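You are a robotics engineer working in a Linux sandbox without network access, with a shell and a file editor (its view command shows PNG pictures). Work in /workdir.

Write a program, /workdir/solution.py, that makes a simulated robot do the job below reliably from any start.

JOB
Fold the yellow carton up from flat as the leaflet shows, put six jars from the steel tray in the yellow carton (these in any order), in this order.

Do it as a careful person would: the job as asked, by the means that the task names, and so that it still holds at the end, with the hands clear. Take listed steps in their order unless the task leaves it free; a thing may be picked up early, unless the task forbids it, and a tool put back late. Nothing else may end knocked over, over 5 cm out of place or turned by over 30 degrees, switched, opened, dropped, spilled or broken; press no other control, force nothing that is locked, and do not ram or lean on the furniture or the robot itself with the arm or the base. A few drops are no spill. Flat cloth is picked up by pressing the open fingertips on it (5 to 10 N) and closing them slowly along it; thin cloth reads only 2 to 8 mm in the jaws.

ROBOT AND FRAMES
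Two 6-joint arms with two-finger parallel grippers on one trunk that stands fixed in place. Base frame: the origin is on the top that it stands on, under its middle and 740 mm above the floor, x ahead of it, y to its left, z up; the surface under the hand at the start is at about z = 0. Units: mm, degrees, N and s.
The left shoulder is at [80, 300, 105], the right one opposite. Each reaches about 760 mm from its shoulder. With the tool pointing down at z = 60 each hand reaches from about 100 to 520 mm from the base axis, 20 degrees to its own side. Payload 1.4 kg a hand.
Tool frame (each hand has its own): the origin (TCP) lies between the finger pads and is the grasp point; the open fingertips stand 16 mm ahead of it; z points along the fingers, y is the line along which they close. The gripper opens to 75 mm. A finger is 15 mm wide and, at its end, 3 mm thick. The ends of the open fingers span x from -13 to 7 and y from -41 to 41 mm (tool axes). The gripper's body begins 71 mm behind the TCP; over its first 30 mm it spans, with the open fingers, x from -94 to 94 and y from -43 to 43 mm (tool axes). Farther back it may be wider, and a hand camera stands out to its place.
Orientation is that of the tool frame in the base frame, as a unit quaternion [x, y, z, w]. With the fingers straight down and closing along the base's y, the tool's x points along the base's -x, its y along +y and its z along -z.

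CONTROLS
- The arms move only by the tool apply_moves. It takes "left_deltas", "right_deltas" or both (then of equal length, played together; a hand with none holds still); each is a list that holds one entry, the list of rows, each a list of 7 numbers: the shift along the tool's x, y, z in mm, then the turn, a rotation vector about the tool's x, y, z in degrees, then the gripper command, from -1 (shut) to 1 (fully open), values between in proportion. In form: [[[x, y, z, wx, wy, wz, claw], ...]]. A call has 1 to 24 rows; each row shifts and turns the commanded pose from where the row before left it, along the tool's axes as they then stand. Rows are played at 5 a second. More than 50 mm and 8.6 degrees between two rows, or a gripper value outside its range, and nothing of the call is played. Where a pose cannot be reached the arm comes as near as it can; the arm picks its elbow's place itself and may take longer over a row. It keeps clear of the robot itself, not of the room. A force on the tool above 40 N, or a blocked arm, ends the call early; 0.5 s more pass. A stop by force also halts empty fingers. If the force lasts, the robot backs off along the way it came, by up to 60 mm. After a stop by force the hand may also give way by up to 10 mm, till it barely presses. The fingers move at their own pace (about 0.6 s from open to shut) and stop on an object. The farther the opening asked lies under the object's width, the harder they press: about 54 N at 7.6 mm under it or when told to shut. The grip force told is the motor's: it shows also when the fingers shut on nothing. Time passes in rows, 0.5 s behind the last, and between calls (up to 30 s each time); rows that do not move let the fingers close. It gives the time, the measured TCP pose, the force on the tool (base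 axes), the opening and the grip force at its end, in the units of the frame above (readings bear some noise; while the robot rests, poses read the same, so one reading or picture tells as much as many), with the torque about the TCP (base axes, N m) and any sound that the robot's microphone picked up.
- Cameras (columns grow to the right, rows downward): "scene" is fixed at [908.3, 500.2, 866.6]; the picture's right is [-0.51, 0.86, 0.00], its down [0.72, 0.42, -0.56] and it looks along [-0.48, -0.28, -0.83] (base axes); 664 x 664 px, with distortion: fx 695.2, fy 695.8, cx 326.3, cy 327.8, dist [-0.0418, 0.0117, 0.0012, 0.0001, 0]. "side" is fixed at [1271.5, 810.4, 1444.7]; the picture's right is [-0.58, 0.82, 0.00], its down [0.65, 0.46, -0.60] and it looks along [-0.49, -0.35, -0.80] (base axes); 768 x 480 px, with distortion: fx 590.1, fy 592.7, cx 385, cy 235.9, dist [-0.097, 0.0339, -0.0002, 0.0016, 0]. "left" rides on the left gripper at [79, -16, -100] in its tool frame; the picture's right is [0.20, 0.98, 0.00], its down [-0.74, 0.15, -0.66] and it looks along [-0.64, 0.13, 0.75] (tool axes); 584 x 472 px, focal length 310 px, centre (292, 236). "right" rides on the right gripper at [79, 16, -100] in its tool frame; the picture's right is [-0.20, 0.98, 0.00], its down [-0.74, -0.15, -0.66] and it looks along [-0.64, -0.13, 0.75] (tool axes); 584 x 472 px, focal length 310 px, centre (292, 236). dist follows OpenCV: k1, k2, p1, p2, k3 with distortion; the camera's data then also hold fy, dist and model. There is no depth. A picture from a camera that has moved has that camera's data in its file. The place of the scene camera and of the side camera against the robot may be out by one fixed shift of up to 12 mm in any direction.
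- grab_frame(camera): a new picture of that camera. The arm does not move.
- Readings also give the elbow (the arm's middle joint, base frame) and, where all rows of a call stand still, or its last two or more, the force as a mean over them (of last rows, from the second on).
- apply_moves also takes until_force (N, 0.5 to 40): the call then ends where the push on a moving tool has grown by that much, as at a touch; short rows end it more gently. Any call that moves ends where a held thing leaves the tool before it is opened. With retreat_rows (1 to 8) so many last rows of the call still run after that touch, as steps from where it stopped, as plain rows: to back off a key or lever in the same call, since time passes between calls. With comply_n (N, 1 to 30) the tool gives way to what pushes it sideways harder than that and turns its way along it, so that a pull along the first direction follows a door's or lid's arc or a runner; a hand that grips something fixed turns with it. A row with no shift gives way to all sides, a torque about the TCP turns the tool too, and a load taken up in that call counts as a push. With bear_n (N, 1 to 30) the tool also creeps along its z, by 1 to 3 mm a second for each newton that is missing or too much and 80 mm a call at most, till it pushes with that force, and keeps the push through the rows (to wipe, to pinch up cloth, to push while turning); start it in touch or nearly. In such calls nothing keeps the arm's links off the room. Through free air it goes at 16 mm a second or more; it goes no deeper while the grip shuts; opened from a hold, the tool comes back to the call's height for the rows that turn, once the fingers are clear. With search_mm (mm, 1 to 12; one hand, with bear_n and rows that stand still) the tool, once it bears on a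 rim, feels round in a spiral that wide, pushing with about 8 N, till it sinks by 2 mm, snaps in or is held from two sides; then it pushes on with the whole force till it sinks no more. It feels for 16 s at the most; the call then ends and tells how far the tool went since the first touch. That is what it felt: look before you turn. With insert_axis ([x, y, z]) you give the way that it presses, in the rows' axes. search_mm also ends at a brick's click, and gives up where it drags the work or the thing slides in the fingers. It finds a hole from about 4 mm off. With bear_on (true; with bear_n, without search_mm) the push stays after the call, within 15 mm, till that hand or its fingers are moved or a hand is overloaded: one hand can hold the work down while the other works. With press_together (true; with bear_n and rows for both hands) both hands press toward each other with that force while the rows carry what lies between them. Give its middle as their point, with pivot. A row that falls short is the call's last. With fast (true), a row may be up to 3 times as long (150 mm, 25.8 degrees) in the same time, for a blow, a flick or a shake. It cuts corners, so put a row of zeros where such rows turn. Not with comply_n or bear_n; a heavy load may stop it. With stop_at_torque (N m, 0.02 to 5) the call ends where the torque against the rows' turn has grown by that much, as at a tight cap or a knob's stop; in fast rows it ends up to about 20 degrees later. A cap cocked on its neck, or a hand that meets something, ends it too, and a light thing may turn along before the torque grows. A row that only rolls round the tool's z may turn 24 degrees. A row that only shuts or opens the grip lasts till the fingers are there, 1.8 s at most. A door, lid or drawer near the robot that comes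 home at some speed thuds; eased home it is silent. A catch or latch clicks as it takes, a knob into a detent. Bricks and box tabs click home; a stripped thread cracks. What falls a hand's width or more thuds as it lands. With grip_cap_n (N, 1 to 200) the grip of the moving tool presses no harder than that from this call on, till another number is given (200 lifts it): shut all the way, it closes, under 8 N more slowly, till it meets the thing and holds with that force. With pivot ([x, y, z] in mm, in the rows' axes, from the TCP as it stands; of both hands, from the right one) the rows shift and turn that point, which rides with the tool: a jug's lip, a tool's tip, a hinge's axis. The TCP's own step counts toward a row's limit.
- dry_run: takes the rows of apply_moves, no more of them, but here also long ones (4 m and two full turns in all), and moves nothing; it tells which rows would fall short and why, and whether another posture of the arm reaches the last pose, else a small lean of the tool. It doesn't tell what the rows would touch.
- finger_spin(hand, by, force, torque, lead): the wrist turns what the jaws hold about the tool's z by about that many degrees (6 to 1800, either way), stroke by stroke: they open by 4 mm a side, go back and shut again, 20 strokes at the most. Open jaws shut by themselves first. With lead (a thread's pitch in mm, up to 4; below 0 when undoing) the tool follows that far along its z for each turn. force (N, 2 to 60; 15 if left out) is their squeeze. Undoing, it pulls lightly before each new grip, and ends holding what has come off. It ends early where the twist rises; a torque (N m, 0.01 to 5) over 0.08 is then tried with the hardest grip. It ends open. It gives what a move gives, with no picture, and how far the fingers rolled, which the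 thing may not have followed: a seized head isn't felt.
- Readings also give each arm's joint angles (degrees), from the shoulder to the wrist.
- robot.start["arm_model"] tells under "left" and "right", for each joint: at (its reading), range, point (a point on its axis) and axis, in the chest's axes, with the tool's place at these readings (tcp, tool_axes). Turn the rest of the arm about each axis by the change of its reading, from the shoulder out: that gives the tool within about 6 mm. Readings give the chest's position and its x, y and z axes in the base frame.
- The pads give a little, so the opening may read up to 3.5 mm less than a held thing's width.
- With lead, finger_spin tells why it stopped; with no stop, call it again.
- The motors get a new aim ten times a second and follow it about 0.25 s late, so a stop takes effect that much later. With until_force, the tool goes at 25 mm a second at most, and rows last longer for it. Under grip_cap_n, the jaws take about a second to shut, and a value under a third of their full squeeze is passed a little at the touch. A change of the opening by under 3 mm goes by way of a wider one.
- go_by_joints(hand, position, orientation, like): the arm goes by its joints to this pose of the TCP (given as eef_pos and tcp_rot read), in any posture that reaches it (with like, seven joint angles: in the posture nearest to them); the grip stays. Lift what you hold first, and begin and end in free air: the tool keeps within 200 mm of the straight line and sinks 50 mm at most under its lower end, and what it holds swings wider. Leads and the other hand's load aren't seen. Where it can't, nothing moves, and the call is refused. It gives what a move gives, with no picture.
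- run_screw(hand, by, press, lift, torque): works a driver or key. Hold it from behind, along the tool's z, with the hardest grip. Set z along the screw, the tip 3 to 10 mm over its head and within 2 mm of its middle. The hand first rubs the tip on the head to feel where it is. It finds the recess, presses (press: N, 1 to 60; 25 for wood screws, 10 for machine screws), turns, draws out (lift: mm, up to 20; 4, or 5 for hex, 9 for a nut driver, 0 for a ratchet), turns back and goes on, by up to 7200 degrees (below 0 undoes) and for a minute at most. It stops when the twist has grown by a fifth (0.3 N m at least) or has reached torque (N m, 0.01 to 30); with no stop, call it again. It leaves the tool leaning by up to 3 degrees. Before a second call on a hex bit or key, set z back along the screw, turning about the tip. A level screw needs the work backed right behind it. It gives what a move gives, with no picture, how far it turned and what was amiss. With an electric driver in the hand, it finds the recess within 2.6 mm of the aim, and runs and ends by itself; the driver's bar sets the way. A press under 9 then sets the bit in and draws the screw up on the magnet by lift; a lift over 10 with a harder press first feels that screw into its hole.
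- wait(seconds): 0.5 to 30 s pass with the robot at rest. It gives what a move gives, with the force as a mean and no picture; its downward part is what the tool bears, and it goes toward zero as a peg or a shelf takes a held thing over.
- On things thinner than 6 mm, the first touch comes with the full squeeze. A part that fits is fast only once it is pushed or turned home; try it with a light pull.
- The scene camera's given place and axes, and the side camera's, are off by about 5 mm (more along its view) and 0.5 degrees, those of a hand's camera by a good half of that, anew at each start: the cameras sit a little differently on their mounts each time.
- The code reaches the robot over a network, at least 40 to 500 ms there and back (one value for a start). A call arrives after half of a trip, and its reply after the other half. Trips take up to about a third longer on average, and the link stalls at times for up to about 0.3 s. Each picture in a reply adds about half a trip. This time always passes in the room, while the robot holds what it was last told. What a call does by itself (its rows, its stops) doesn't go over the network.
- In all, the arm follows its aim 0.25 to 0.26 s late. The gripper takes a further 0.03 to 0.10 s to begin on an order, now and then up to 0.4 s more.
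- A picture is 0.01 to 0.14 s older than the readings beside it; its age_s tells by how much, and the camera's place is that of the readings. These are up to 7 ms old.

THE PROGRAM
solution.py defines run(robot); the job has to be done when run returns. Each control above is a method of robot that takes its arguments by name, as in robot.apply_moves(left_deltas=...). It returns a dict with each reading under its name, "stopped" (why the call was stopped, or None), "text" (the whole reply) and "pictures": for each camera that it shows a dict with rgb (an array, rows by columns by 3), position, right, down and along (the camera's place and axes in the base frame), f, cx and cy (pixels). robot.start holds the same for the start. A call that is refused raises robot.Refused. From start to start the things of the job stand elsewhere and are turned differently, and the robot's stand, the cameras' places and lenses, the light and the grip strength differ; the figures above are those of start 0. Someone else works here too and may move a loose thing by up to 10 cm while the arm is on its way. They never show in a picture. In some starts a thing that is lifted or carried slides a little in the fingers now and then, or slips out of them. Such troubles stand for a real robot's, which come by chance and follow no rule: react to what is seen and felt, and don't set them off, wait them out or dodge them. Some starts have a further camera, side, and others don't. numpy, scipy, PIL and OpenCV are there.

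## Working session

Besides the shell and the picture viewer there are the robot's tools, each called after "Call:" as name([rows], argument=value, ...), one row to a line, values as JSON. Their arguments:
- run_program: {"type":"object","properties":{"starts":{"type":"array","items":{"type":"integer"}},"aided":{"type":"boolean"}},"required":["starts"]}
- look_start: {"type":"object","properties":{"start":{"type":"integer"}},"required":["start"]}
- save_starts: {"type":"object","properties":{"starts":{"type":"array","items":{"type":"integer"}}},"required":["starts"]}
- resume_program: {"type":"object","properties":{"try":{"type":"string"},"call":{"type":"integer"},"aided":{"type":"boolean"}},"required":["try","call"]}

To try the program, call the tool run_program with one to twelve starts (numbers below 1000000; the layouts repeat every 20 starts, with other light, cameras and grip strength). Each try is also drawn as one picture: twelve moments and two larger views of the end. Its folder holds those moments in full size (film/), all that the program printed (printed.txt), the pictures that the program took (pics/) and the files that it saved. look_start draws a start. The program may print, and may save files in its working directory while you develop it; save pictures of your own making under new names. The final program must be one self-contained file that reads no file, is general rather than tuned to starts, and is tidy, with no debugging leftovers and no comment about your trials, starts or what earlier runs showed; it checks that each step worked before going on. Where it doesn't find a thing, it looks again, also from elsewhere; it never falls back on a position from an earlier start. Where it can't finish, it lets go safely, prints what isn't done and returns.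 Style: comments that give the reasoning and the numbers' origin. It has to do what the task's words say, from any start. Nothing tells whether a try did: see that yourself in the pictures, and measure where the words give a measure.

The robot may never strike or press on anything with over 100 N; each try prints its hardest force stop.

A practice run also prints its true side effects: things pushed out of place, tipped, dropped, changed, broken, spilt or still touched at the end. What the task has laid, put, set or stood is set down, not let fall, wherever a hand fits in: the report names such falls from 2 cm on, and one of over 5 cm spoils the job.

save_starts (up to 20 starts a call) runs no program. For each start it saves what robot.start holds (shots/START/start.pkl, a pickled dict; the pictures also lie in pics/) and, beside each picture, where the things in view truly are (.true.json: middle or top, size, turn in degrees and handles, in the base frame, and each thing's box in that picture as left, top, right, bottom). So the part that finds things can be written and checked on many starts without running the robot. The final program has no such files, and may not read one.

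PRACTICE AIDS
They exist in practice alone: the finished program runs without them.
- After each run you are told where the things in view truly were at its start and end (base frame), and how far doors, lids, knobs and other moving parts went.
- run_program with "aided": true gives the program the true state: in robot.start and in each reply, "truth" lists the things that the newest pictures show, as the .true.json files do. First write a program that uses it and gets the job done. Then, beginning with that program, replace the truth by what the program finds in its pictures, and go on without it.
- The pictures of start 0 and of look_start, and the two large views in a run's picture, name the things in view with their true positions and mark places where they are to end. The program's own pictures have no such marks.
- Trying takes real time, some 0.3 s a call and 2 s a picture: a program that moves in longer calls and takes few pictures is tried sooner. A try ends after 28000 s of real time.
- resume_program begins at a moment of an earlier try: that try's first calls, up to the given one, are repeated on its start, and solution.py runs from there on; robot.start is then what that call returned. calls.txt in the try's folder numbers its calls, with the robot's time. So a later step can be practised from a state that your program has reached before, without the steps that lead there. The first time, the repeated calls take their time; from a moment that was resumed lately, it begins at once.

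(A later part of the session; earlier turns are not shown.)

```bash
cd /workdir && cat src/d_plan.py src/f_eyes.py src/i_main.py; cat dev/hook.py; cat L S mk.sh
```

```text
# ---------------------------------------------------------------- room on the table

class Block:
    """An upright thing to keep clear of: a rectangle at a place (x, y, yaw), grown all round by a rounding.
    With lean it slopes back, toward its own -y."""

    def __init__(self, place, half=(0, 0), rounding=0, height=999, lean=0):
        self.place, self.half, self.rounding, self.height, self.lean = place, half, rounding, height, lean

    def distance(self, points):
        x, y, z = points[..., 0] - self.place[0], points[..., 1] - self.place[1], points[..., 2]
        c, s = cos(self.place[2]), sin(self.place[2])
        u, v = abs(c * x + s * y) - self.half[0], abs(c * y - s * x + self.lean * z) - self.half[1]
        flat = np.hypot(np.maximum(u, 0), np.maximum(v, 0)) + np.minimum(np.maximum(u, v), 0) - self.rounding
        return np.where(z > self.height, np.hypot(np.maximum(flat, 0), z - self.height), flat)


POLE = Block((0, 0, 0), rounding=65)  # the trunk's foot
TURRET = Block(BASE, rounding=52, height=150)  # the arm's own foot and shoulder; only flat card passes under them
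# Balls that fill the hand (tool x, y, z and radius): rails, motor, wrist, the camera and its bracket.
BALLS = np.array([(-75, -20, -62, 25), (-75, 20, -62, 25), (-25, -18, -78, 27), (-25, 18, -78, 27), (-44, 0, -115, 42),
                  (-44, 0, -166, 48), (80, -16, -107, 19), (40, -10, -112, 16)], float)
PLACES = np.stack(np.meshgrid(np.arange(190, 481, 10.), np.arange(130, 331, 10.), np.arange(0, 360, 7.5),
                              indexing="ij"), -1)


class Table:
    """The y of the table's left edge, and the things that stand on it."""

    def __init__(self, edge, blocks):
        self.edge, self.blocks = edge, blocks

    def plus(self, blocks):
        return Table(self.edge, self.blocks + blocks)

    def clearance(self, points):
        return np.min([block.distance(points) for block in self.blocks], 0)

    def hand_room(self, p, R, balls=BALLS):
        """How near (mm) the hand comes to anything, for one pose or arrays of poses."""
        points = p[..., None, :] + balls[:, :3] @ np.swapaxes(R, -1, -2)
        return (np.minimum(self.clearance(points), points[..., 2]) - balls[:, 3]).min(-1)

    def room(self, rim, places):
        """How near (mm) the card's rim comes to anything, for the carton at each of these places."""
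        room = np.empty(len(places))
        for i in range(0, len(places), 3000):
            points = placed(rim, places[i:i + 3000])
            turret = TURRET.distance(points)
            turret = np.where(rim[:, 2] > 6, turret, np.maximum(turret, 8))  # flat card may pass, but rather not
            room[i:i + 3000] = np.minimum(self.clearance(points), turret).min(1)
        return np.minimum(room, self.edge - 40 - places[:, 1])  # its weight must stay well over the table


def placed(points, places):
    """Points of a thing's own frame in the base frame, for each of several places."""
    return np.asarray(points, float) @ rot(Z, -places[:, 2]) + (places * [1, 1, 0])[:, None]


def apart(a, b, lever):
    """How far two places differ (mm), a turn counted at that lever."""
    return norm((a - b)[..., :2]) + np.radians(abs(wrap(a[..., 2] - b[..., 2]))) * lever


def ease(arm, p, R):
    """The joints for these poses, and their margin; less where the hand crowds the arm's own foot."""
    q = arm.joints(p, R)
    crowded = np.minimum(norm(p[..., :2] - BASE[:2]) - 140, norm((p - R @ WRIST_TO_TCP - BASE)[..., :2]) - 90)
    return q, np.minimum(margin(q), crowded / 5)


def reach(arm, table, ways, places):
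    """The least margin (degrees, or 3 mm of room for each) over waypoints of the carton's frame, for several places."""
    room, alive, roll = np.full(len(places), 99.), np.arange(len(places)), np.nan
    turns = rot(Z, places[:, 2])
    for way in ways:
        p, R = turns[alive] @ way.p + places[alive] * [1, 1, 0], turns[alive] @ way.R
        q, spare = ease(arm, p, R)
        spare[abs(q[:, 5] - roll) > 120] = -99  # the roll cannot wrap round
        ok = spare > 0
        if way.p[2] > 25:  # lower than that, the hand works beyond the table's edge
            spare[ok] = np.minimum(spare[ok], table.hand_room(p[ok], R[ok], BALLS[[0, 1, 5, 6]]) / 3 + 1)
        room[alive] = np.minimum(room[alive], spare)
        alive, roll = alive[ok], q[ok, 5]
    return room


def best_style(arm, table, job, styles, places):
    """job(*style) gives waypoints; the style that suits each place best, and the margin it leaves.
    A style's last entry is its pitch, of which less is better."""
    rooms = np.array([reach(arm, table, job(*style), places) for style in styles])
    best = (np.minimum(rooms, 8) - 0.06 * np.abs(np.array(styles)[:, -1:])).argmax(0)
    return best, rooms[best, np.arange(len(places))]


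def plan_carry(arm, table, carton, grips, goal_cost):
    """The cheapest way to slide the carton to a good place, as legs of (grip, places).
    goal_cost(places) is infinite where the next step cannot be done."""
    places = PLACES.reshape(-1, 3)
    room = table.room(carton.rim(), places)
    near = apart(places, carton.place, 85)
    keep = np.flatnonzero((room > -12) | ((near < near.min() + 50) & (room > -30)))
    places, room, near, n = places[keep], room[keep], near[keep], len(keep)
    index = np.full(PLACES.shape[:3], -1, np.int32)
    index.flat[keep] = np.arange(n)
    toll = 1 + np.maximum(0, 30 - room) ** 2 / 100 + 50 * (room < 0)  # it brushes past a thing only as a last resort
    padded = np.pad(np.pad(index, ((1, 1), (1, 1), (0, 0)), constant_values=-1), ((0, 0), (0, 0), (1, 1)), "wrap")
    cells = np.array(np.unravel_index(keep, index.shape)) + 1
    held = [reach(arm, table, [grip, grip.but(back=25)], places) > 3 for grip in grips]
    source, links = n * (len(grips) + 1), []
    for k, ok in enumerate(held, 1):  # layer 0: let go; layer k: held by grip k
        here = np.flatnonzero(ok).astype(np.int32)
        for step in itertools.product((-1, 0, 1), repeat=3):
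            there = padded[tuple(cells[:, here] + np.array(step)[:, None])]
            good = (there >= 0) & ok[there] & any(step)
            length = norm(np.array(step) * [10, 10, 15])
            links.append((k * n + here[good], k * n + there[good], length * toll[there[good]]))
        links += [(here, k * n + here, np.full(len(here), 400.)), (k * n + here, here, np.ones(len(here)))]
        first = here[near[here] < near.min() + 15]
        links.append((np.full_like(first, source), k * n + first, 3 * near[first] + 1))
    a, b, cost = map(np.concatenate, zip(*links))
    graph = sparse.csr_matrix((cost, (a, b)), shape=(source + 1, source + 1))
    total, before = csgraph.dijkstra(graph, indices=source, return_predecessors=True)
    goals = np.flatnonzero(np.isfinite(total[:n]) & (room > 0))
    total = total[goals] + goal_cost(places[goals]) + 30 * toll[goals]
    if not np.isfinite(total).any():
        raise Trouble("there is no room to turn the carton")
    node, path = goals[total.argmin()], []
    while node != source:
        path.insert(0, node)
        node = before[node]
    return [(grips[k - 1], places[[node % n for node in nodes]])
            for k, nodes in itertools.groupby(path, lambda node: node // n) if k]


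SHOVE_STEP = 8


def shoved(place, spot, heading, gyration):
    """The places that a flat thing goes through while a finger that sticks to it pushes straight on.
    gyration: the mean distance of its friction from its middle."""
    track = [np.array(place, float)]
    for _ in range(26):
        lever = rot(Z, track[-1][2]) @ spot
        turn = (lever[0] * heading[1] - lever[1] * heading[0]) * SHOVE_STEP / (gyration ** 2 + lever @ lever)
        track.append(track[-1] + [*(heading[:2] * SHOVE_STEP + turn * lever[1::-1] * [1, -1]), np.degrees(turn)])
    return np.array(track)


def plan_shove(place, spots, gyration, blocked, price):
    """The best straight push on one of the spots (point and way to press, in the thing's frame): where
    it begins, the way to press, where it ends, and the place that this gives the thing.
    blocked(places, fingertips, way to press) and price(places) rate each step of a push."""
    options = []
    for spot, inward in spots:
        start, inward = placed([spot], place[None])[0, 0], rot(Z, place[2]) @ inward
        for slant in (-30, -15, 0, 15, 30):
            heading = rot(Z, slant) @ inward
            track = shoved(place, np.array(spot, float), heading, gyration)
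            tips = start + np.arange(len(track))[:, None] * SHOVE_STEP * heading
            steps = np.arange(2, np.append(blocked(track, tips, inward), True).argmax())
            if len(steps):
                costs = price(track[steps]) + 0.5 * steps * SHOVE_STEP + 2 * abs(slant)
                k = steps[costs.argmin()]
                options.append((costs.min(), start, inward, tips[k], track[k]))
    if not options:
        raise Trouble("there is no room to push")
    return min(options, key=lambda option: option[0])[1:]


# ---------------------------------------------------------------- what is known of the scene

# Postures (joint angles) from which the hand camera sees the blank, the table's edge and the leaflet.
# They differ widely in every joint, so that each joint's zero error shows.
SURVEY = np.array([[-18, 17, 100, 82, 41, 48], [-27, 5, 96, 79, 48, 103], [-25, -5, 80, 80, 50, 90],
                   [-12, -36, 124, 82, 53, 79], [10, -40, 110, 84, 90, 0], [40, 1, 106, 82, 105, -9]], float)
ASIDE = np.array([[-60, -36, 124, 82, 90, 0], [10, -40, 110, 84, 90, 0]], float)  # out of the scene camera's way
END = ("outer", "top", "inner")
# What an end may look like: flat, lifted, sprung back from a roll, half rolled, tucked in.
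END_STATES = [(0, 0, 0), (25, 0, 0), (50, 0, 0), (70, 0, 0), (50, 15, 20), (50, 35, 25), (52, 55, 25), (55, 55, 55),
              (75, 70, 50), (90, 80, 100)]


def fold_options(creases):
    """The other ways in which these creases may have been left."""
    if creases[0][0] == "outer":
        return [dict(zip(creases, state)) for state in END_STATES]
    return [{creases[0]: deg} for deg in range(0, 111, 10)]


def end_creases(side):
    return [(name, side) for name in END]


class Eyes:
    """Keeps track of the carton, the jars, the tray, the leaflet and the table's edge."""

    def __init__(self, arm):
        self.arm = arm
        self.errors = {"left": np.zeros(6), "scene": np.zeros(6)}
        self.jars, self.leaflet = np.zeros((0, 2)), None

    def snap(self, camera="scene"):
        picture = self.arm.robot.grab_frame(camera=camera)["pictures"][camera]
        return View(picture, self.arm.q).mount(self.arm, self.errors[camera])

    def masked(self, view):
        return view.hide(self.arm, self.jars, self.leaflet)

    def go(self, joints):
        way = self.arm.pose(joints).but(gap=75)
        self.arm.play(self.arm.route(way, 130) + [way])

    def find_blank(self, view):
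        self.jars = find_lids(view, JAR_TOP)
        blank = coarse_place(self.masked(view), Carton(320, 200, 0), 160, 84)
        return fit_carton(view, coarse_place(view, blank, 40, 6))[0]

    def touch(self, blank):
        """The joints' readings with the shut fingertips resting on the blank."""
        arm = self.arm
        down = at_tip(blank.world([0, 0, CARD]), tool(-Z, Y), 0)
        down = arm.eased(down)
        up = arm.eased(down.but(35 * Z))
        arm.play(arm.route(up, 40) + arm.line(up, down.but(force=-8 * Z), 12) + [down.but(force=-8 * Z)])
        for deeper in (8, 16):
            if arm.now.p[2] < arm.aim.p[2] + 7:  # nothing holds the hand back yet
                arm.play([down.but(-deeper * Z, force=-8 * Z)] * 2)
        joints = arm.q
        arm.play([up])
        return joints

    def survey(self):
        """Finds everything, and the errors of the arm and the cameras."""
        arm = self.arm
        for _ in range(3):
            blanks, views = [self.find_blank(self.snap())], []
            touches = [self.touch(blanks[0])]
            for k, joints in enumerate(SURVEY):
                self.go(joints)
                views.append(self.masked(self.snap("left")))
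                if k in (3, 5):
                    views.append(self.snap())
                    blanks.append(self.find_blank(views[-1]))
            if any(apart(blank.place, blanks[1].place, 150) > 10 for blank in blanks):
                continue  # somebody has moved it meanwhile
            self.carton, self.errors["left"], self.errors["scene"], share = calibrate(arm, views, touches, blanks[1])
            if share > 0.5:
                break
            arm.zero, arm.shift, self.errors = np.zeros(6), np.zeros(3), dict.fromkeys(self.errors, np.zeros(6))
        else:
            raise Trouble("the flat carton was not found")
        self.edge, self.leaflet = find_table_edge(views), find_leaflet(views)
        self.look(self.carton)
        if not len(self.jars):
            raise Trouble("the jars were not found")
        self.tray = find_tray(self.view, np.median(self.jars, 0), np.arange(0, 180, 3), 100, self.jars)

    def table(self, tray=True, but=None):
        """The things to keep clear of, without the jar that stands at `but`."""
        blocks = [POLE, Block(self.leaflet, (220, 96), lean=0.5, height=270)] + [Block(self.tray, TRAY, 0, RIM)] * tray
        return Table(self.edge, blocks + [Block([*jar, 0], rounding=JAR_RADIUS, height=JAR_TOP) for jar in self.jars
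                                          if but is None or norm(jar - but) > 20])

    def match(self, guess, creases=()):
        """The carton in a new picture, and the share of its outline that the picture confirms."""
        view = self.view = self.snap()
        self.jars = find_lids(view, JAR_TOP)
        carton = coarse_place(self.masked(view), guess, 130, 36)
        if creases:
            carton = likeliest(view, fit_carton(view, carton, radii=(6, 3))[0], fold_options(creases))
        loose = {crease: 4 for crease, deg in carton.folds.items() if deg > 5}
        return fit_carton(view, carton, {**loose, **dict.fromkeys(creases, 10)})

    def look(self, guess, creases=()):
        """Finds the carton again after a step that should have left it as guessed, but may have left these
        creases otherwise. Where the picture does not bear that out, the arm steps aside for another."""
        seen = [self.match(guess, creases)]
        for joints in ASIDE:
            if seen[-1][1] < 0.75:
                self.go(joints)
                seen.append(self.match(guess, creases))
        self.carton, share = max(seen, key=lambda result: result[1])
        if share < 0.5:
            raise Trouble("the carton is not to be made out")

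    def confirm(self):
        """Checks, with the hand about to take hold, that the carton still lies where it was seen."""
        carton, share = self.match(self.carton)
        if share > 0.6 and apart(carton.place, self.carton.place, 130) > 9:
            self.carton = carton
            raise Trouble("the carton has been moved")


def run(robot):
    arm = Arm(robot)
    eyes = Eyes(arm)
    stage = "The carton is not folded and the jars are not in it"
    try:
        eyes.survey()
        Folder(arm, eyes).fold()
        stage = "The carton is folded, but the job is not finished"
        Packer(arm, eyes).pack()
    except (Trouble, robot.Refused) as trouble:
        print(f"{stage}: {trouble}.")
        arm.withdraw()


# ======== dev hooks
import pickle, os, time, traceback, sys
np.set_printoptions(precision=1, suppress=True, linewidth=200)
T0=time.time(); LOG=None; H={}; cv2.setNumThreads(1)
def log(*a):
    global LOG
    if LOG is None: LOG=open('log.txt','a')
    print(*a,file=LOG,flush=True)
NAMES={'front wall':('wall',1),'back wall':('wall',-1)}
for _n,_u in (('left',1),('right',-1)):
    NAMES.update({f'{_n} front ear':('ear',_u,1),f'{_n} back ear':('ear',_u,-1),f'{_n} outer wall':('outer',_u),f'{_n} wall top':('top',_u),f'{_n} inner wall':('inner',_u)})
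def short(k): return k[0][0]+''.join('+' if x>0 else '-' for x in k[1:])
def fstr(f): return ' '.join(f'{short(k)}{f[k]:.0f}' for k in CREASES if k in f and abs(f[k])>2.5)
def ii(v): return str(np.round(v).astype(int).tolist()).replace(' ','')
def truth_of(things):
    T={t['name'].replace('yellow carton','').strip():t for t in things or []}
    if '' not in T: return None
    return np.array([*T['']['centre'][:2],wrap(T['']['yaw']-180.)]),{NAMES[k]:t['now'] for k,t in T.items() if k in NAMES},T['']['centre'][2],T['']['tilt']
def tstr(t): return f"| {ii(t[0])}"+(f' z{t[2]:.0f}' if t[2]>2.5 else '')+(f' T{t[3]}' if t[3] else '')+' '+fstr(t[1]) if t else ''
def dump(name,o):
    with open(name,'ab') as fh: pickle.dump(o,fh)
def estate():
    e=H.get('eyes'); d={k:v for k,v in vars(e).items() if k not in('arm','view','carton')} if e else {}
    if e and hasattr(e,'carton'): d['carton']=(e.carton.place,e.carton.folds)
    return d
class Spy:
    def __init__(s,r): s.r=r; s.start=r.start; s.n=0; s.last=r.start; s.Refused=getattr(r,'Refused',ZeroDivisionError); s.prev=None
    def __getattr__(s,name):
        def f(**k):
            a=H['arm']; st=dict(n=s.n,aim_q=s.prev,zero=a.zero,shift=a.shift,eyes=estate(),locked=set(getattr(H.get('folder'),'locked',())),home=getattr(H.get('packer'),'home',None))
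            dump('state.pkl',st)
            o=getattr(s.r,name)(**k); s.n+=1; s.last=o
            if name=='grab_frame':
                if 'pictures' in o:
                    p=dict(o['pictures'][k['camera']]); p['rgb']=cv2.imencode('.jpg',p['rgb'][:,:,::-1],[1,97,cv2.IMWRITE_JPEG_SAMPLING_FACTOR,cv2.IMWRITE_JPEG_SAMPLING_FACTOR_444])[1]
                    dump('shots.pkl',dict(st,cam=k['camera'],n=s.n,pic=p,q=a.q,gap=a.gap,truth=o.get('truth')))
            else:
                c=a.clicks; a.read(o); a.clicks=c; s.prev=(a.aim_q,a.aim_gap) if not o['stopped'] else (a.q,a.aim_gap)
                fr=[x for x in traceback.extract_stack()[:-1] if x.name not in('play','wait','f','<module>','<lambda>','g')]
                extra=[l[:110] for l in o['text'].split('\n') if l and not l.startswith(('left_','right_','chest','clock','left joints allow','right joints allow'))]
                log(s.n,f"{o['clock']:.0f}s",fr[-1].name,ii(a.now.p),'e'+ii(a.now.p-a.aim.p),'f'+ii(a.force),f'g{a.gap}',tstr(truth_of(o.get('truth'))),*extra)
            return o
        return f
def wrapm(cls,name,after=None,before=None):
    f=getattr(cls,name)
    def g(self,*a,**k):
        if before: before(self,*a)
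        t=time.process_time()
        try: r=f(self,*a,**k)
        except Trouble as e:
            if not getattr(e,'seen',0): log('  TROUBLE',name,e); e.seen=1
            raise
        if after: after(self,r,time.process_time()-t,*a)
        return r
    setattr(cls,name,g)
def _match(e,r,dt,guess,creases=()):
    c,sh=r; o=H['spy'].last; t=truth_of(o.get('truth')); d=''
    if t:
        off=c.place-t[0]; off[2]=wrap(off[2]); off=off-H.get('off',0)
        d='err'+ii(off)+' '+' '.join(f'{short(k)}:{c.folds[k]-v:.0f}' for k,v in t[1].items() if abs(c.folds[k]-v)>5)
        J=np.array([x['centre'][:2] for x in o['truth'] if x['name']=='jar'])
        if 'packer' in H and len(J) and len(e.jars): d+=' jars '+' '.join(ii(j)+ii(j-J[norm(J-j).argmin()]-H.get('off',np.zeros(3))[:2]) for j in e.jars)+str([(x['centre'],x['tilt']) for x in o['truth'] if x['name']=='jar' and x['tilt']>3] or '')
    log(f'  {H["spy"].n} see',ii(c.place),fstr(c.folds) if creases else '',f'sh{sh:.2f} j{len(e.jars)} moved{ii(c.place-guess.place)} {dt:.1f}s',d)
def _survey(e,r,dt):
    t=truth_of(H['spy'].last.get('truth')) or truth_of(H['spy'].start.get('truth'))
    if t: H['off']=e.off=(e.carton.place-t[0])*[1,1,0]
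    log('SURVEY',e.carton.place,'off',H.get('off'),'zero',e.arm.zero,e.arm.shift,e.errors,'edge',round(e.edge),'leaf',e.leaflet,'tray',e.tray,len(e.jars),f'{dt:.1f}s')
wrapm(Eyes,'match',_match); wrapm(Eyes,'survey',_survey)
for _c,_ns in ((Folder,'raise_wall fold_ear lift_end lock_end'),(Work,'push carry'),(Packer,'draw_tray return_tray move_jar')):
    for _n in _ns.split(): wrapm(_c,_n,before=lambda s,*a,_n=_n: log('>>',_n,*[short(x) if isinstance(x,tuple) else ii(x) if isinstance(x,np.ndarray) and x.ndim==1 else '' for x in a],f'@{H["spy"].n} cpu{time.process_time():.0f}'))
wrapm(Work,'bring',lambda s,r,dt,*a: log('  style',r,'cost',a[0](s.carton.place[None])[0].round()))
wrapm(Packer,'take_stock',lambda s,r,dt,*a: log('  tray',ii(s.eyes.tray),'packed',len(s.packed())))
wrapm(Packer,'plan_jar',lambda s,r,dt,*a: log('  plan tilt',round(np.degrees(np.arccos(-r[0].R[2,2]))),'slot',ii(r[2].p),'top',round(r[1][-1].p[2]),f'{dt:.1f}s'))
wrapm(Work,'shove',before=lambda s,*a: log('  shove',ii(a[0]),ii(a[2])))
def load_all(name):
    L=[]
    with open(name,'rb') as fh:
        try:
            while 1: L.append(pickle.load(fh))
        except EOFError: return L
def run(robot):
    spy=H['spy']=Spy(robot); arm=H['arm']=Arm(spy); eyes=H['eyes']=Eyes(arm); spy.prev=(arm.aim_q,arm.aim_gap)
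    try:
        folder=H['folder']=Folder(arm,eyes)
        if spy.start['clock']>0:
            h=[h for h in load_all(f'/workdir/runs/{RESUME[0]}/state.pkl') if h['n']==RESUME[1]][0]
            spy.n=h['n']; spy.prev=(arm.aim_q,arm.aim_gap)=h['aim_q']; arm.zero,arm.shift=h['zero'],h['shift']; vars(eyes).update(h['eyes']); eyes.carton=Carton(*eyes.carton[0],eyes.carton[1])
            folder.locked=h['locked']|globals().get('LOCKED',set()); H['off']=getattr(eyes,'off',np.zeros(3)); log('resumed',RESUME,ii(arm.now.p-arm.aim.p))
            globals().get('first',lambda *a:0)(arm,eyes,folder)
        else: eyes.survey()
        folder.fold(); log('FOLDED')
        H['packer']=Packer(arm,eyes); H['packer'].pack(); log('DONE')
    except Exception as e:
        log('FAIL',[(x.name,x.lineno) for x in traceback.extract_tb(e.__traceback__)[1:] if x.name not in('g','<lambda>')],repr(e))
    log('real',round(time.time()-T0),'cpu',round(time.process_time()))
#!/bin/bash
# L start [from] [to] [width]: log of the latest run of that start, calls from..to
d=$(ls -d /workdir/runs/${R:-*}_start$1 | tail -1)
awk -v a=${2:-0} -v b=${3:-9999} '{ if ($1 ~ /^[0-9]+$/) n=$1; if (n>=a && n<=b) print }' $d/log.txt | cut -c1-${4:-200} | sed 's/  */ /g; s/stopped in row/STOP/; s/(left hand): //; s/; the commanded.*//'
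#!/bin/bash
# one-line story of each start of the latest run
r=${1:-$(ls /workdir/runs | tail -1 | cut -c1-3)}
python3 - $r <<'P'
import sys,glob,re
ab={'push':'P','carry':'C','raise_wall':'w','fold_ear':'e','lift_end':'l','lock_end':'k','draw_tray':'T','return_tray':'R','move_jar':'j','right_jar':'U'}
for d in sorted(glob.glob(f'/workdir/runs/{sys.argv[1]}_*')):
    o=''; 
    for l in open(d+'/log.txt'):
        w=l.split()
        if l.startswith('>>'): o+=' '+ab.get(w[1],w[1])+(re.search(r'@(\d+)',l)[1])
        elif 'TROUBLE' in l: o+='!('+' '.join(w[2:])[:40]+')'
        elif 'click' in l: o+='*'*l.count('click')
        elif 'stopped' in l: o+='~' if 'left the tool' in l else '#'
        elif 'heard' in l: o+='{'+l.split('heard:')[1].strip()[:12]+'}'
        elif w and w[0] in('DONE','FAIL','real','FOLDED'): o+=' '+(l.strip()[-100:])
    print(d.split('/')[-1],o)
P
#!/bin/bash
cd /workdir; cat src/[a-y]_*.py dev/hook.py ${1:-dev/e.py} > solution.py
```

```bash
cd /workdir && ./L 8 108 200 190; echo; echo ====; ./L 0 100 150 170
```

```text
 108 see [405,300,-217] w+80 w-77 e++81 e+-81 e-+85 e--84 o+50 o-44 sh0.95 j6 moved[-2,0,-1] 0.5s err[1,0,0] 
>> lock_end i+ @108 cpu35
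>> carry @108 cpu35
109 255s approach [343,216,89] e[2,-1,4] f[1,-1,2] g43.8 | [395,303,143] w+78 e++82 e-+84 o+50 o-44
 110 see [405,300,-218] sh0.95 j6 moved[0,0,0] 0.3s err[1,0,-1] 
111 258s carry [347,220,46] e[2,-2,2] f[1,0,1] g2.1 | [395,304,143] w+79 w-77 e++82 e-+84 o+50 o-44
112 260s carry [304,218,49] e[2,-2,2] f[1,-1,0] g2.1 | [395,228,91] z5 T1 w+79 w-77 e++82 e-+84 o+50 o-44
113 262s let_go [295,220,91] e[1,0,0] f[0,1,-2] g30.4 | [395,227,91] w+79 e++82 e-+84 o+49 o-44
 114 see [406,225,-269] sh0.99 j6 moved[6,5,1] 0.4s err[2,0,0] 
 style 9 cost [72.]
115 267s approach [396,432,105] e[1,-2,1] f[1,2,2] g44.3 | [395,227,91] w+79 w-77 e++82 e+-80 o+49
 116 see [406,225,-269] sh0.98 j6 moved[0,0,0] 0.5s err[2,0,0] 
117 269s lock_end [402,420,83] e[1,-2,6] f[2,2,4] g2.0 | [394,229,91] w+79 w-77 e++82 e+-80 o+38 t+13 i+15
118 272s lock_end [403,313,84] e[0,-2,2] f[-4,5,0] g2.0 | [397,226,91] w+78 w-78 e++94 e+-94 o+91 t+20 i+40
119 278s lock_end [403,309,63] e[2,1,8] f[0,0,2] g0.0 | [397,225,91] w+80 w-80 e++90 e+-90 o+89 t+19 i+93
120 283s lock_end [402,341,42] e[-1,-10,15] f[5,-1,7] g16.6 | [397,190,91] z10 T4 w+78 w-72 e++82 e+-80 o+63 t+11 i+39
121 284s lock_end [404,335,46] e[1,-15,20] f[-3,-3,10] g8.9 | [396,194,90] z21 T9 w+78 w-69 e++87 e+-86 o+81 t+10 i+18
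122 285s lock_end [404,336,46] e[0,-15,18] f[3,-2,10] g10.0 | [396,193,90] z9 T3 w+78 w-69 e++86 e+-84 o+75 t+9 i+18
123 286s lock_end [404,336,46] e[5,-13,29] f[2,-2,14] g10.1 | [396,193,90] z9 T3 w+78 w-70 e++86 e+-84 o+75 t+10 i+18
124 288s lock_end [404,340,44] e[10,-8,38] f[-2,-2,15] g12.4 | [396,193,90] z10 T4 w+78 w-70 e++84 e+-82 o+69 t+13 i+22
125 288s lock_end [404,341,41] e[16,-6,47] f[3,2,22] g14.3 | [396,193,90] z9 T3 w+78 w-71 e++83 e+-80 o+65 t+14 i+26
126 290s lock_end [403,344,36] e[21,-2,52] f[-5,1,23] g17.7 | [396,193,90] z7 T3 w+78 w-72 e++82 e+-78 o+59 t+14 i+31
127 291s lock_end [400,345,28] e[-4,-6,-1] f[1,0,0] g38.0 | [394,186,91] w+78 w-72 e++81 e+-76 o+34 t+9 i+48 stops so far: 1, the hardest at 40 N STOP 2 the force on t
128 293s let_go [398,346,83] e[0,-1,-4] f[0,-2,-1] g59.5 | [394,186,91] w+78 w-72 e++81 e+-76 o+37 t+8 i+45 stops so far: 1, the hardest at 40 N
 129 see [404,219,-270] w+79 w-74 e++82 e+-80 e-+84 e--85 o+87 t+80 i+100 o-43 sh0.68 j6 moved[-2,-5,-1] 0.5s err[1,36,-1] i+:55 t+:72 o+:50
130 296s go [121,400,138] e[1,2,-4] f[1,0,1] g74.5 | [394,186,91] w+78 e++81 o+37 t+8 i+45 stops so far: 1, the hardest at 40 N
 131 see [404,185,-270] w+78 w-73 e++82 e+-76 e-+84 e--83 o+37 t+21 i+30 o-41 sh0.98 j6 moved[-2,-40,0] 0.6s err[1,1,-1] i+:-15 t+:12
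>> lock_end i+ @131 cpu43
 style 9 cost [60.]
132 301s approach [397,368,110] e[2,4,1] f[-5,-2,-2] g43.7 | [394,186,91] w+78 w-72 e++81 e+-76 o+37 t+8 i+45 stops so far: 1, the hardest at 40 N
 133 see [404,184,-270] sh0.99 j6 moved[0,0,0] 0.5s err[1,1,-1] i+:-15 t+:12
134 303s lock_end [401,365,79] e[1,2,0] f[0,0,0] g1.8 | [394,188,91] w+78 w-72 e++81 e+-76 o+37 t+8 i+44 stops so far: 1, the hardest at 40 N
135 306s lock_end [401,307,77] e[1,2,0] f[-5,4,-1] g1.8 | [394,189,90] w+77 w-73 e++83 e+-84 o+66 t+13 i+74 stops so far: 1, the hardest at 40 N
136 311s lock_end [401,270,60] e[1,2,4] f[-4,1,1] g0.1 | [393,179,90] w+81 w-81 e++89 e+-89 o+88 t+18 i+103 stops so far: 1, the hardest at 40 N
137 316s lock_end [399,302,42] e[-2,-8,15] f[0,1,1] g28.0 | [394,149,91] w+80 w-74 e++82 e+-78 o+50 t+9 i+50 stops so far: 1, the hardest at 40 N STOP 20 the held thin
138 317s lock_end [403,301,41] e[2,-9,14] f[-1,-1,8] g16.0 | [392,152,90] z8 T3 w+79 w-71 e++83 e+-80 o+64 t+11 i+36 stops so far: 1, the hardest at 40 N
139 319s lock_end [404,298,45] e[2,-13,19] f[-2,-3,12] g9.8 | [394,153,91] z12 T5 w+78 w-68 e++86 e+-83 o+75 t+13 i+19 stops so far: 1, the hardest at 40 N
140 320s lock_end [404,298,45] e[1,-12,17] f[1,-2,10] g10.4 | [394,153,91] z8 T3 w+78 w-68 e++85 e+-82 o+72 t+12 i+20 stops so far: 1, the hardest at 40 N
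141 321s lock_end [404,299,45] e[6,-11,28] f[-1,-2,14] g11.3 | [394,153,91] z7 T3 w+78 w-69 e++85 e+-82 o+71 t+12 i+22 stops so far: 1, the hardest at 40 N
142 323s lock_end [404,302,43] e[11,-8,37] f[0,-1,18] g12.7 | [394,154,91] z8 T3 w+78 w-69 e++84 e+-80 o+68 t+12 i+25 stops so far: 1, the hardest at 40 N
143 324s lock_end [403,303,41] e[17,-7,45] f[-1,1,24] g15.2 | [394,154,91] z7 T2 w+78 w-70 e++83 e+-79 o+63 t+13 i+29 stops so far: 1, the hardest at 40 N
144 326s lock_end [401,304,35] e[21,-5,50] f[0,0,26] g17.7 | [394,153,91] z5 T1 w+78 w-70 e++82 e+-77 o+58 t+13 i+33 stops so far: 1, the hardest at 40 N
145 326s lock_end [398,308,29] e[-4,-3,1] f[1,0,3] g35.6 | [390,146,91] w+78 w-70 e++81 e+-72 o+32 t+10 i+51 stops so far: 2, the hardest at 40 N STOP 1 the force on t
146 328s let_go [399,309,82] e[2,-1,-7] f[6,0,0] g59.7 | [390,146,91] w+78 w-70 e++81 e+-72 o+33 t+9 i+50 stops so far: 2, the hardest at 40 N
 147 see [400,175,-270] w+79 w-72 e++80 e+-75 e-+85 e--84 o+89 t+79 i+99 o-40 sh0.78 j6 moved[-4,-10,0] 0.5s err[1,31,-1] i+:49 t+:70 o+:56
>> lock_end i+ @147 cpu45
 style 10 cost [0.]
148 330s approach [402,300,80] e[3,0,-3] f[-5,1,-2] g49.4 | [390,146,91] w+78 w-70 e++81 e+-72 o+33 t+9 i+50 stops so far: 2, the hardest at 40 N
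 149 see [400,170,-270] sh0.75 j6 moved[0,-4,0] 0.5s err[1,26,-1] i+:49 t+:70 o+:56
150 332s lock_end [403,300,27] e[4,-1,-1] f[1,1,2] g49.4 | [390,145,91] w+78 w-70 e++81 e+-72 o+33 t+9 i+50 stops so far: 2, the hardest at 40 N
151 333s lock_end [407,290,48] e[8,-11,21] f[0,-1,14] g7.6 | [391,150,90] z9 T3 w+77 w-65 e++87 e+-85 o+79 t+8 i+15 stops so far: 2, the hardest at 40 N
152 334s lock_end [407,291,48] e[8,-10,20] f[-1,-1,10] g8.6 | [391,150,90] z4 T1 w+77 w-65 e++86 e+-83 o+76 t+8 i+17 stops so far: 2, the hardest at 40 N
153 336s lock_end [407,294,46] e[11,-6,29] f[-1,-1,14] g10.4 | [391,150,90] z4 T1 w+77 w-65 e++85 e+-81 o+71 t+12 i+19 stops so far: 2, the hardest at 40 N
154 337s lock_end [407,297,44] e[15,-3,38] f[-6,1,17] g12.6 | [391,150,90] z4 T1 w+77 w-66 e++83 e+-79 o+66 t+13 i+23 stops so far: 2, the hardest at 40 N
155 339s lock_end [407,299,42] e[20,-2,46] f[-3,2,24] g15.0 | [391,150,90] z3 T1 w+77 w-67 e++82 e+-76 o+61 t+14 i+27 stops so far: 2, the hardest at 40 N
156 340s lock_end [405,302,37] e[22,1,53] f[3,2,29] g19.2 | [391,150,90] w+77 w-67 e++82 e+-74 o+55 t+15 i+32 stops so far: 2, the hardest at 40 N
157 341s lock_end [402,304,28] e[3,3,0] f[0,1,1] g38.7 | [390,145,91] w+77 w-67 e++82 e+-74 o+32 t+10 i+47 stops so far: 3, the hardest at 40 N STOP 2 the force on the
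158 343s let_go [403,305,81] e[1,1,-7] f[-6,0,-3] g59.9 | [390,145,91] w+77 w-67 e++82 e+-74 o+33 t+9 i+47 stops so far: 3, the hardest at 40 N
 159 see [400,171,-270] w+78 w-69 e++83 e+-73 e-+85 e--85 o+91 t+80 i+100 o-40 sh0.77 j6 moved[0,-3,0] 0.6s err[1,28,-1] i+:53 t+:72 o+:58
>> lock_end i+ @159 cpu46
 style 10 cost [0.]
160 345s approach [401,297,79] e[2,0,-5] f[4,1,1] g49.8 | [390,145,91] w+77 w-67 e++82 e+-74 o+34 t+9 i+47 stops so far: 3, the hardest at 40 N
 161 see [400,168,-270] sh0.74 j6 moved[0,-3,0] 0.5s err[1,25,-1] i+:53 t+:71 o+:58
162 347s lock_end [403,297,28] e[4,0,-1] f[-1,0,0] g49.8 | [390,144,91] w+77 w-67 e++82 e+-74 o+34 t+9 i+47 stops so far: 3, the hardest at 40 N
163 348s lock_end [405,284,51] e[7,-13,24] f[0,-2,14] g5.4 | [390,151,90] z6 T2 w+77 w-62 e++89 e+-88 o+87 i+6 stops so far: 3, the hardest at 40 N
164 349s lock_end [403,295,28] e[4,-3,0] f[2,0,1] g60.8 | [390,143,90] w+77 w-64 e++82 e+-80 o+35 t+8 i+41 stops so far: 3, the hardest at 40 N
165 351s let_go [400,294,81] e[1,-3,-7] f[2,1,-2] g60.8 | [390,143,90] w+77 w-64 e++82 e+-80 o+38 t+8 i+39 stops so far: 3, the hardest at 40 N
 166 see [400,152,-270] w+77 w-66 e++83 e+-74 e-+86 e--87 o+48 t+56 i+55 o-39 sh0.91 j6 moved[0,-19,-1] 0.6s err[1,11,0] i+:16 t+:49 o+:10 e+-:-6
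>> lock_end i+ @166 cpu48
 style 8 cost [120.]
167 355s approach [387,260,107] e[2,0,0] f[0,-1,2] g44.4 | [389,143,90] w+77 w-64 e++82 e+-80 o+42 t+9 i+39 stops so far: 3, the hardest at 40 N
 168 see [400,147,-270] sh0.90 j6 moved[0,-5,0] 0.4s err[2,6,0] i+:15 t+:48 e+-:-6
169 358s lock_end [397,283,62] e[2,-2,-3] f[0,-1,0] g0.2 | [389,143,90] w+77 w-64 e++82 e+-80 o+42 t+9 i+39 stops so far: 3, the hardest at 40 N
170 360s let_go [380,249,83] e[1,1,-2] f[2,-1,-2] g43.6 | [389,143,90] w+77 w-64 e++82 e+-80 o+42 t+9 i+39 stops so far: 3, the hardest at 40 N
 171 see [400,141,-270] w+78 w-66 e++82 e+-75 e-+86 e--85 o+42 t+19 i+27 o-39 sh0.94 j6 moved[0,-11,0] 0.5s err[2,0,0] i+:-12 t+:10 e+-:-6
FAIL [('fold', 1336), ('each', 1327), ('until', 1213)] Trouble('an end is not locked')
real 981 cpu 49

====
 100 see [392,276,-225] sh0.99 j6 moved[2,-4,0] 0.3s err[1,1,0] 
 style 10 cost [11.]
101 235s approach [219,449,107] e[-1,-1,2] f[0,-1,-2] g74.6 | [390,275,135] w+78 w-77 e++82 e+-83
 102 see [392,276,-225] sh0.99 j6 moved[0,0,0] 0.3s err[1,0,0] 
103 240s bend [267,401,40] e[0,-1,2] f[0,1,0] g2.2 | [388,278,134] z5 T1 w+78 w-77 e++82 e+-82 o+34
104 242s bend [307,362,63] e[2,-2,1] f[-4,0,0] g2.2 | [397,272,134] z7 T2 w+77 w-77 e++101 e+-101 o+93
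105 247s bend [307,362,63] e[2,-2,1] f[-1,0,-1] g2.2 | [397,272,134] z7 T2 w+77 w-77 e++101 e+-101 o+93
106 249s bend [278,391,54] e[0,0,1] f[1,0,2] g2.2 | [387,276,133] z6 T2 w+77 w-77 e++84 e+-84 o+56
107 251s let_go [246,421,124] e[0,-2,-2] f[1,-2,-1] g30.1 | [387,276,133] w+77 w-77 e++84 e+-84 o+51
 108 see [389,278,-226] w+78 w-77 e++83 e+-84 e-+84 e--83 o+52 o-49 sh1.00 j6 moved[-3,1,-1] 0.5s err[1,1,1] 
>> lock_end i+ @108 cpu35
>> carry @108 cpu35
109 259s approach [311,202,87] e[-1,-2,1] f[4,-1,1] g44.0 | [387,276,133] w+77 w-77 e++84 e-+84 o+51 o-47
 110 see [389,278,-226] sh0.99 j6 moved[0,0,0] 0.5s err[1,1,1] 
111 262s carry [316,208,45] e[-1,-1,2] f[1,-1,3] g2.1 | [387,276,133] w+77 w-77 e++84 e-+84 o+50 o-47
112 264s carry [290,219,46] e[1,-1,0] f[4,-3,2] g2.1 | [390,219,90] z3 T1 w+78 w-77 e++84 e-+84 o+50 o-47
113 266s let_go [280,222,88] e[-1,2,-3] f[0,0,-2] g30.3 | [389,219,90] w+78 e++84 e-+84 o+50 o-47
 114 see [393,220,-270] sh0.98 j6 moved[3,0,0] 0.4s err[3,0,0] 
 style 9 cost [60.]
115 271s approach [384,428,106] e[0,1,1] f[-1,0,2] g44.3 | [389,219,90] w+78 w-77 e++84 e+-84 o+50
 116 see [393,220,-270] sh0.98 j6 moved[0,0,0] 0.4s err[3,0,0] 
117 273s lock_end [389,415,82] e[0,-1,4] f[1,2,3] g2.2 | [388,223,89] w+78 w-77 e++83 e+-83 o+41 t+12 i+14
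118 276s lock_end [389,310,83] e[-1,-1,1] f[-5,4,0] g2.2 | [391,218,91] w+77 w-77 e++96 e+-96 o+92 t+25 i+35
119 282s lock_end [390,304,70] e[1,1,13] f[-1,-1,3] g0.0 | [390,209,91] w+84 w-84 e++98 e+-98 o+90 t+67 i+32
120 287s lock_end [389,338,33] e[-2,-8,7] f[-5,1,2] g19.0 | [388,213,90] w+85 w-85 e++90 e+-90 o+89 t+84 i+81
121 288s lock_end [389,342,34] e[-2,-4,7] f[-2,-1,1] g8.4 | [387,210,90] z4 T1 w+85 w-85 e++90 e+-90 o+90 t+71 i+109
122 289s lock_end [389,342,34] e[-2,-4,5] f[-2,0,2] g9.1 | [388,212,90] z3 T1 w+85 w-85 e++90 e+-90 o+90 t+71 i+109
123 290s lock_end [389,342,33] e[2,-3,16] f[-1,-1,7] g9.1 | [388,212,90] z3 w+85 w-85 e++90 e+-90 o+90 t+71 i+109
124 291s lock_end [389,342,32] e[7,-2,26] f[-1,-1,12] g9.1 | [388,212,90] w+85 w-85 e++90 e+-90 o+90 t+74 i+106
125 293s lock_end [388,342,25] e[12,-1,29] f[2,-1,14] g9.2 | [387,211,90] w+85 w-85 e++90 e+-90 o+90 t+81 i+99 heard: click, click
126 294s lock_end [390,346,28] e[-2,-1,0] f[-1,-1,0] g59.6 | [387,207,90] w+85 w-85 e++90 e+-90 o+90 t+81 i+98
127 296s let_go [388,346,85] e[-1,-1,-3] f[-4,0,-4] g59.6 | [387,207,90] w+85 w-85 e++90 e+-90 o+90 t+81 i+98
 128 see [390,209,-270] w+84 w-85 e++85 e+-86 e-+84 e--84 o+88 t+80 i+100 o-48 sh0.97 j6 moved[-2,-12,0] 0.5s err[2,1,0] 
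>> lock_end i- @128 cpu42
>> carry @128 cpu43
129 304s approach [290,209,83] e[-2,0,1] f[0,2,0] g44.0 | [387,207,90] w+85 w-85 e++90 e-+83 o+90 t+81 i+98 o-46
 130 see [390,208,-270] sh1.00 j6 moved[0,0,0] 0.4s err[2,0,0] 
131 307s carry [293,208,45] e[-1,-1,1] f[0,0,0] g1.9 | [387,206,90] z3 T1 w+85 w-85 e++90 e-+83 o+90 t+81 i+98 o-46
132 309s carry [298,267,47] e[-3,0,-1] f[-6,-1,-2] g1.9 | [384,228,67] w+85 w-85 e++90 e-+83 o+90 t+81 i+98 o-46
133 311s let_go [295,269,90] e[-2,0,-2] f[-4,-2,-3] g30.3 | [384,228,67] w+85 e++90 e-+83 o+90 t+81 i+98 o-46
 134 see [387,230,-293] sh0.99 j6 moved[-3,0,-1] 0.5s err[2,1,0] 
 style 2 cost [60.]
135 315s approach [293,34,101] e[-3,-2,2] f[0,2,2] g44.0 | [384,228,67] w+85 w-85 e-+83 e--83 o-46
 136 see [387,230,-293] sh0.99 j6 moved[0,0,0] 0.5s err[2,1,0] 
137 318s lock_end [304,45,75] e[-1,1,3] f[0,-1,3] g2.1 | [383,221,67] w+85 w-85 e-+83 e--83 o-33 t-14 i-19
138 321s lock_end [348,147,83] e[-1,0,1] f[-8,-2,0] g2.1 | [388,228,66] w+85 w-85 e-+90 e--90 o-90 t-29 i-31
139 327s lock_end [351,151,63] e[0,-3,7] f[1,0,1] g0.0 | [388,230,66] w+85 w-85 e-+90 e--90 i+98 o-89 t-88 i-21
140 332s lock_end [336,119,34] e[0,5,7] f[-1,0,3] g18.0 | [387,231,67] w+86 w-86 e-+90 e--90 o-89 t-82 i-85
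141 333s lock_end [336,118,34] e[0,4,7] f[-3,1,2] g8.4 | [389,234,66] z5 T2 w+86 w-86 e-+90 e--90 o-90 t-67 i-113
142 334s lock_end [336,118,34] e[-1,4,5] f[-2,1,3] g9.1 | [389,234,66] z5 T2 w+86 w-86 e-+90 e--90 o-90 t-67 i-113
143 335s lock_end [335,118,33] e[2,1,16] f[-1,2,7] g9.1 | [389,234,66] z5 T1 w+86 w-86 e-+90 e--90 o-90 t-68 i-112
144 336s lock_end [336,118,32] e[7,-2,25] f[-1,1,11] g9.2 | [389,234,66] z4 T1 w+86 w-86 e-+90 e--90 o-90 t-72 i-108
145 337s lock_end [336,118,31] e[11,-6,34] f[0,1,17] g9.3 | [389,234,66] z3 T1 w+86 w-86 e-+90 e--90 o-90 t-80 i-100 heard: click, click
146 338s lock_end [335,119,28] e[-2,5,-1] f[-2,0,0] g60.2 | [389,234,66] w+86 w-86 e-+90 e--90 o-90 t-80 i-99
147 340s let_go [335,117,86] e[1,2,-2] f[0,0,-1] g60.2 | [389,234,66] w+86 w-86 e-+90 e--90 o-90 t-80 i-99
 148 see [392,235,-294] w+87 w-88 e++86 e+-86 e-+83 e--84 o+88 t+79 i+100 o-91 t-78 i-98 sh0.99 j6 moved[5,6,-1] 0.5s err[2,0,0] e-+:-7 e--:-5
FOLDED
>> carry @148 cpu50
149 347s approach [478,196,84] e[-1,-1,4] f[-2,1,1] g43.9 | [389,234,66] w-86 e+-90 e--90 t+81 i+98 o-90 t-80 i-99
 150 see [392,235,-294] sh0.98 j6 moved[0,0,0] 0.4s err[2,0,0] e--:-5 jars [679,289][1,2] [689,202][1,2] [700,116][1,3] [763,299][-1,2] [774,211][0,1] [784,125][0,2]
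```

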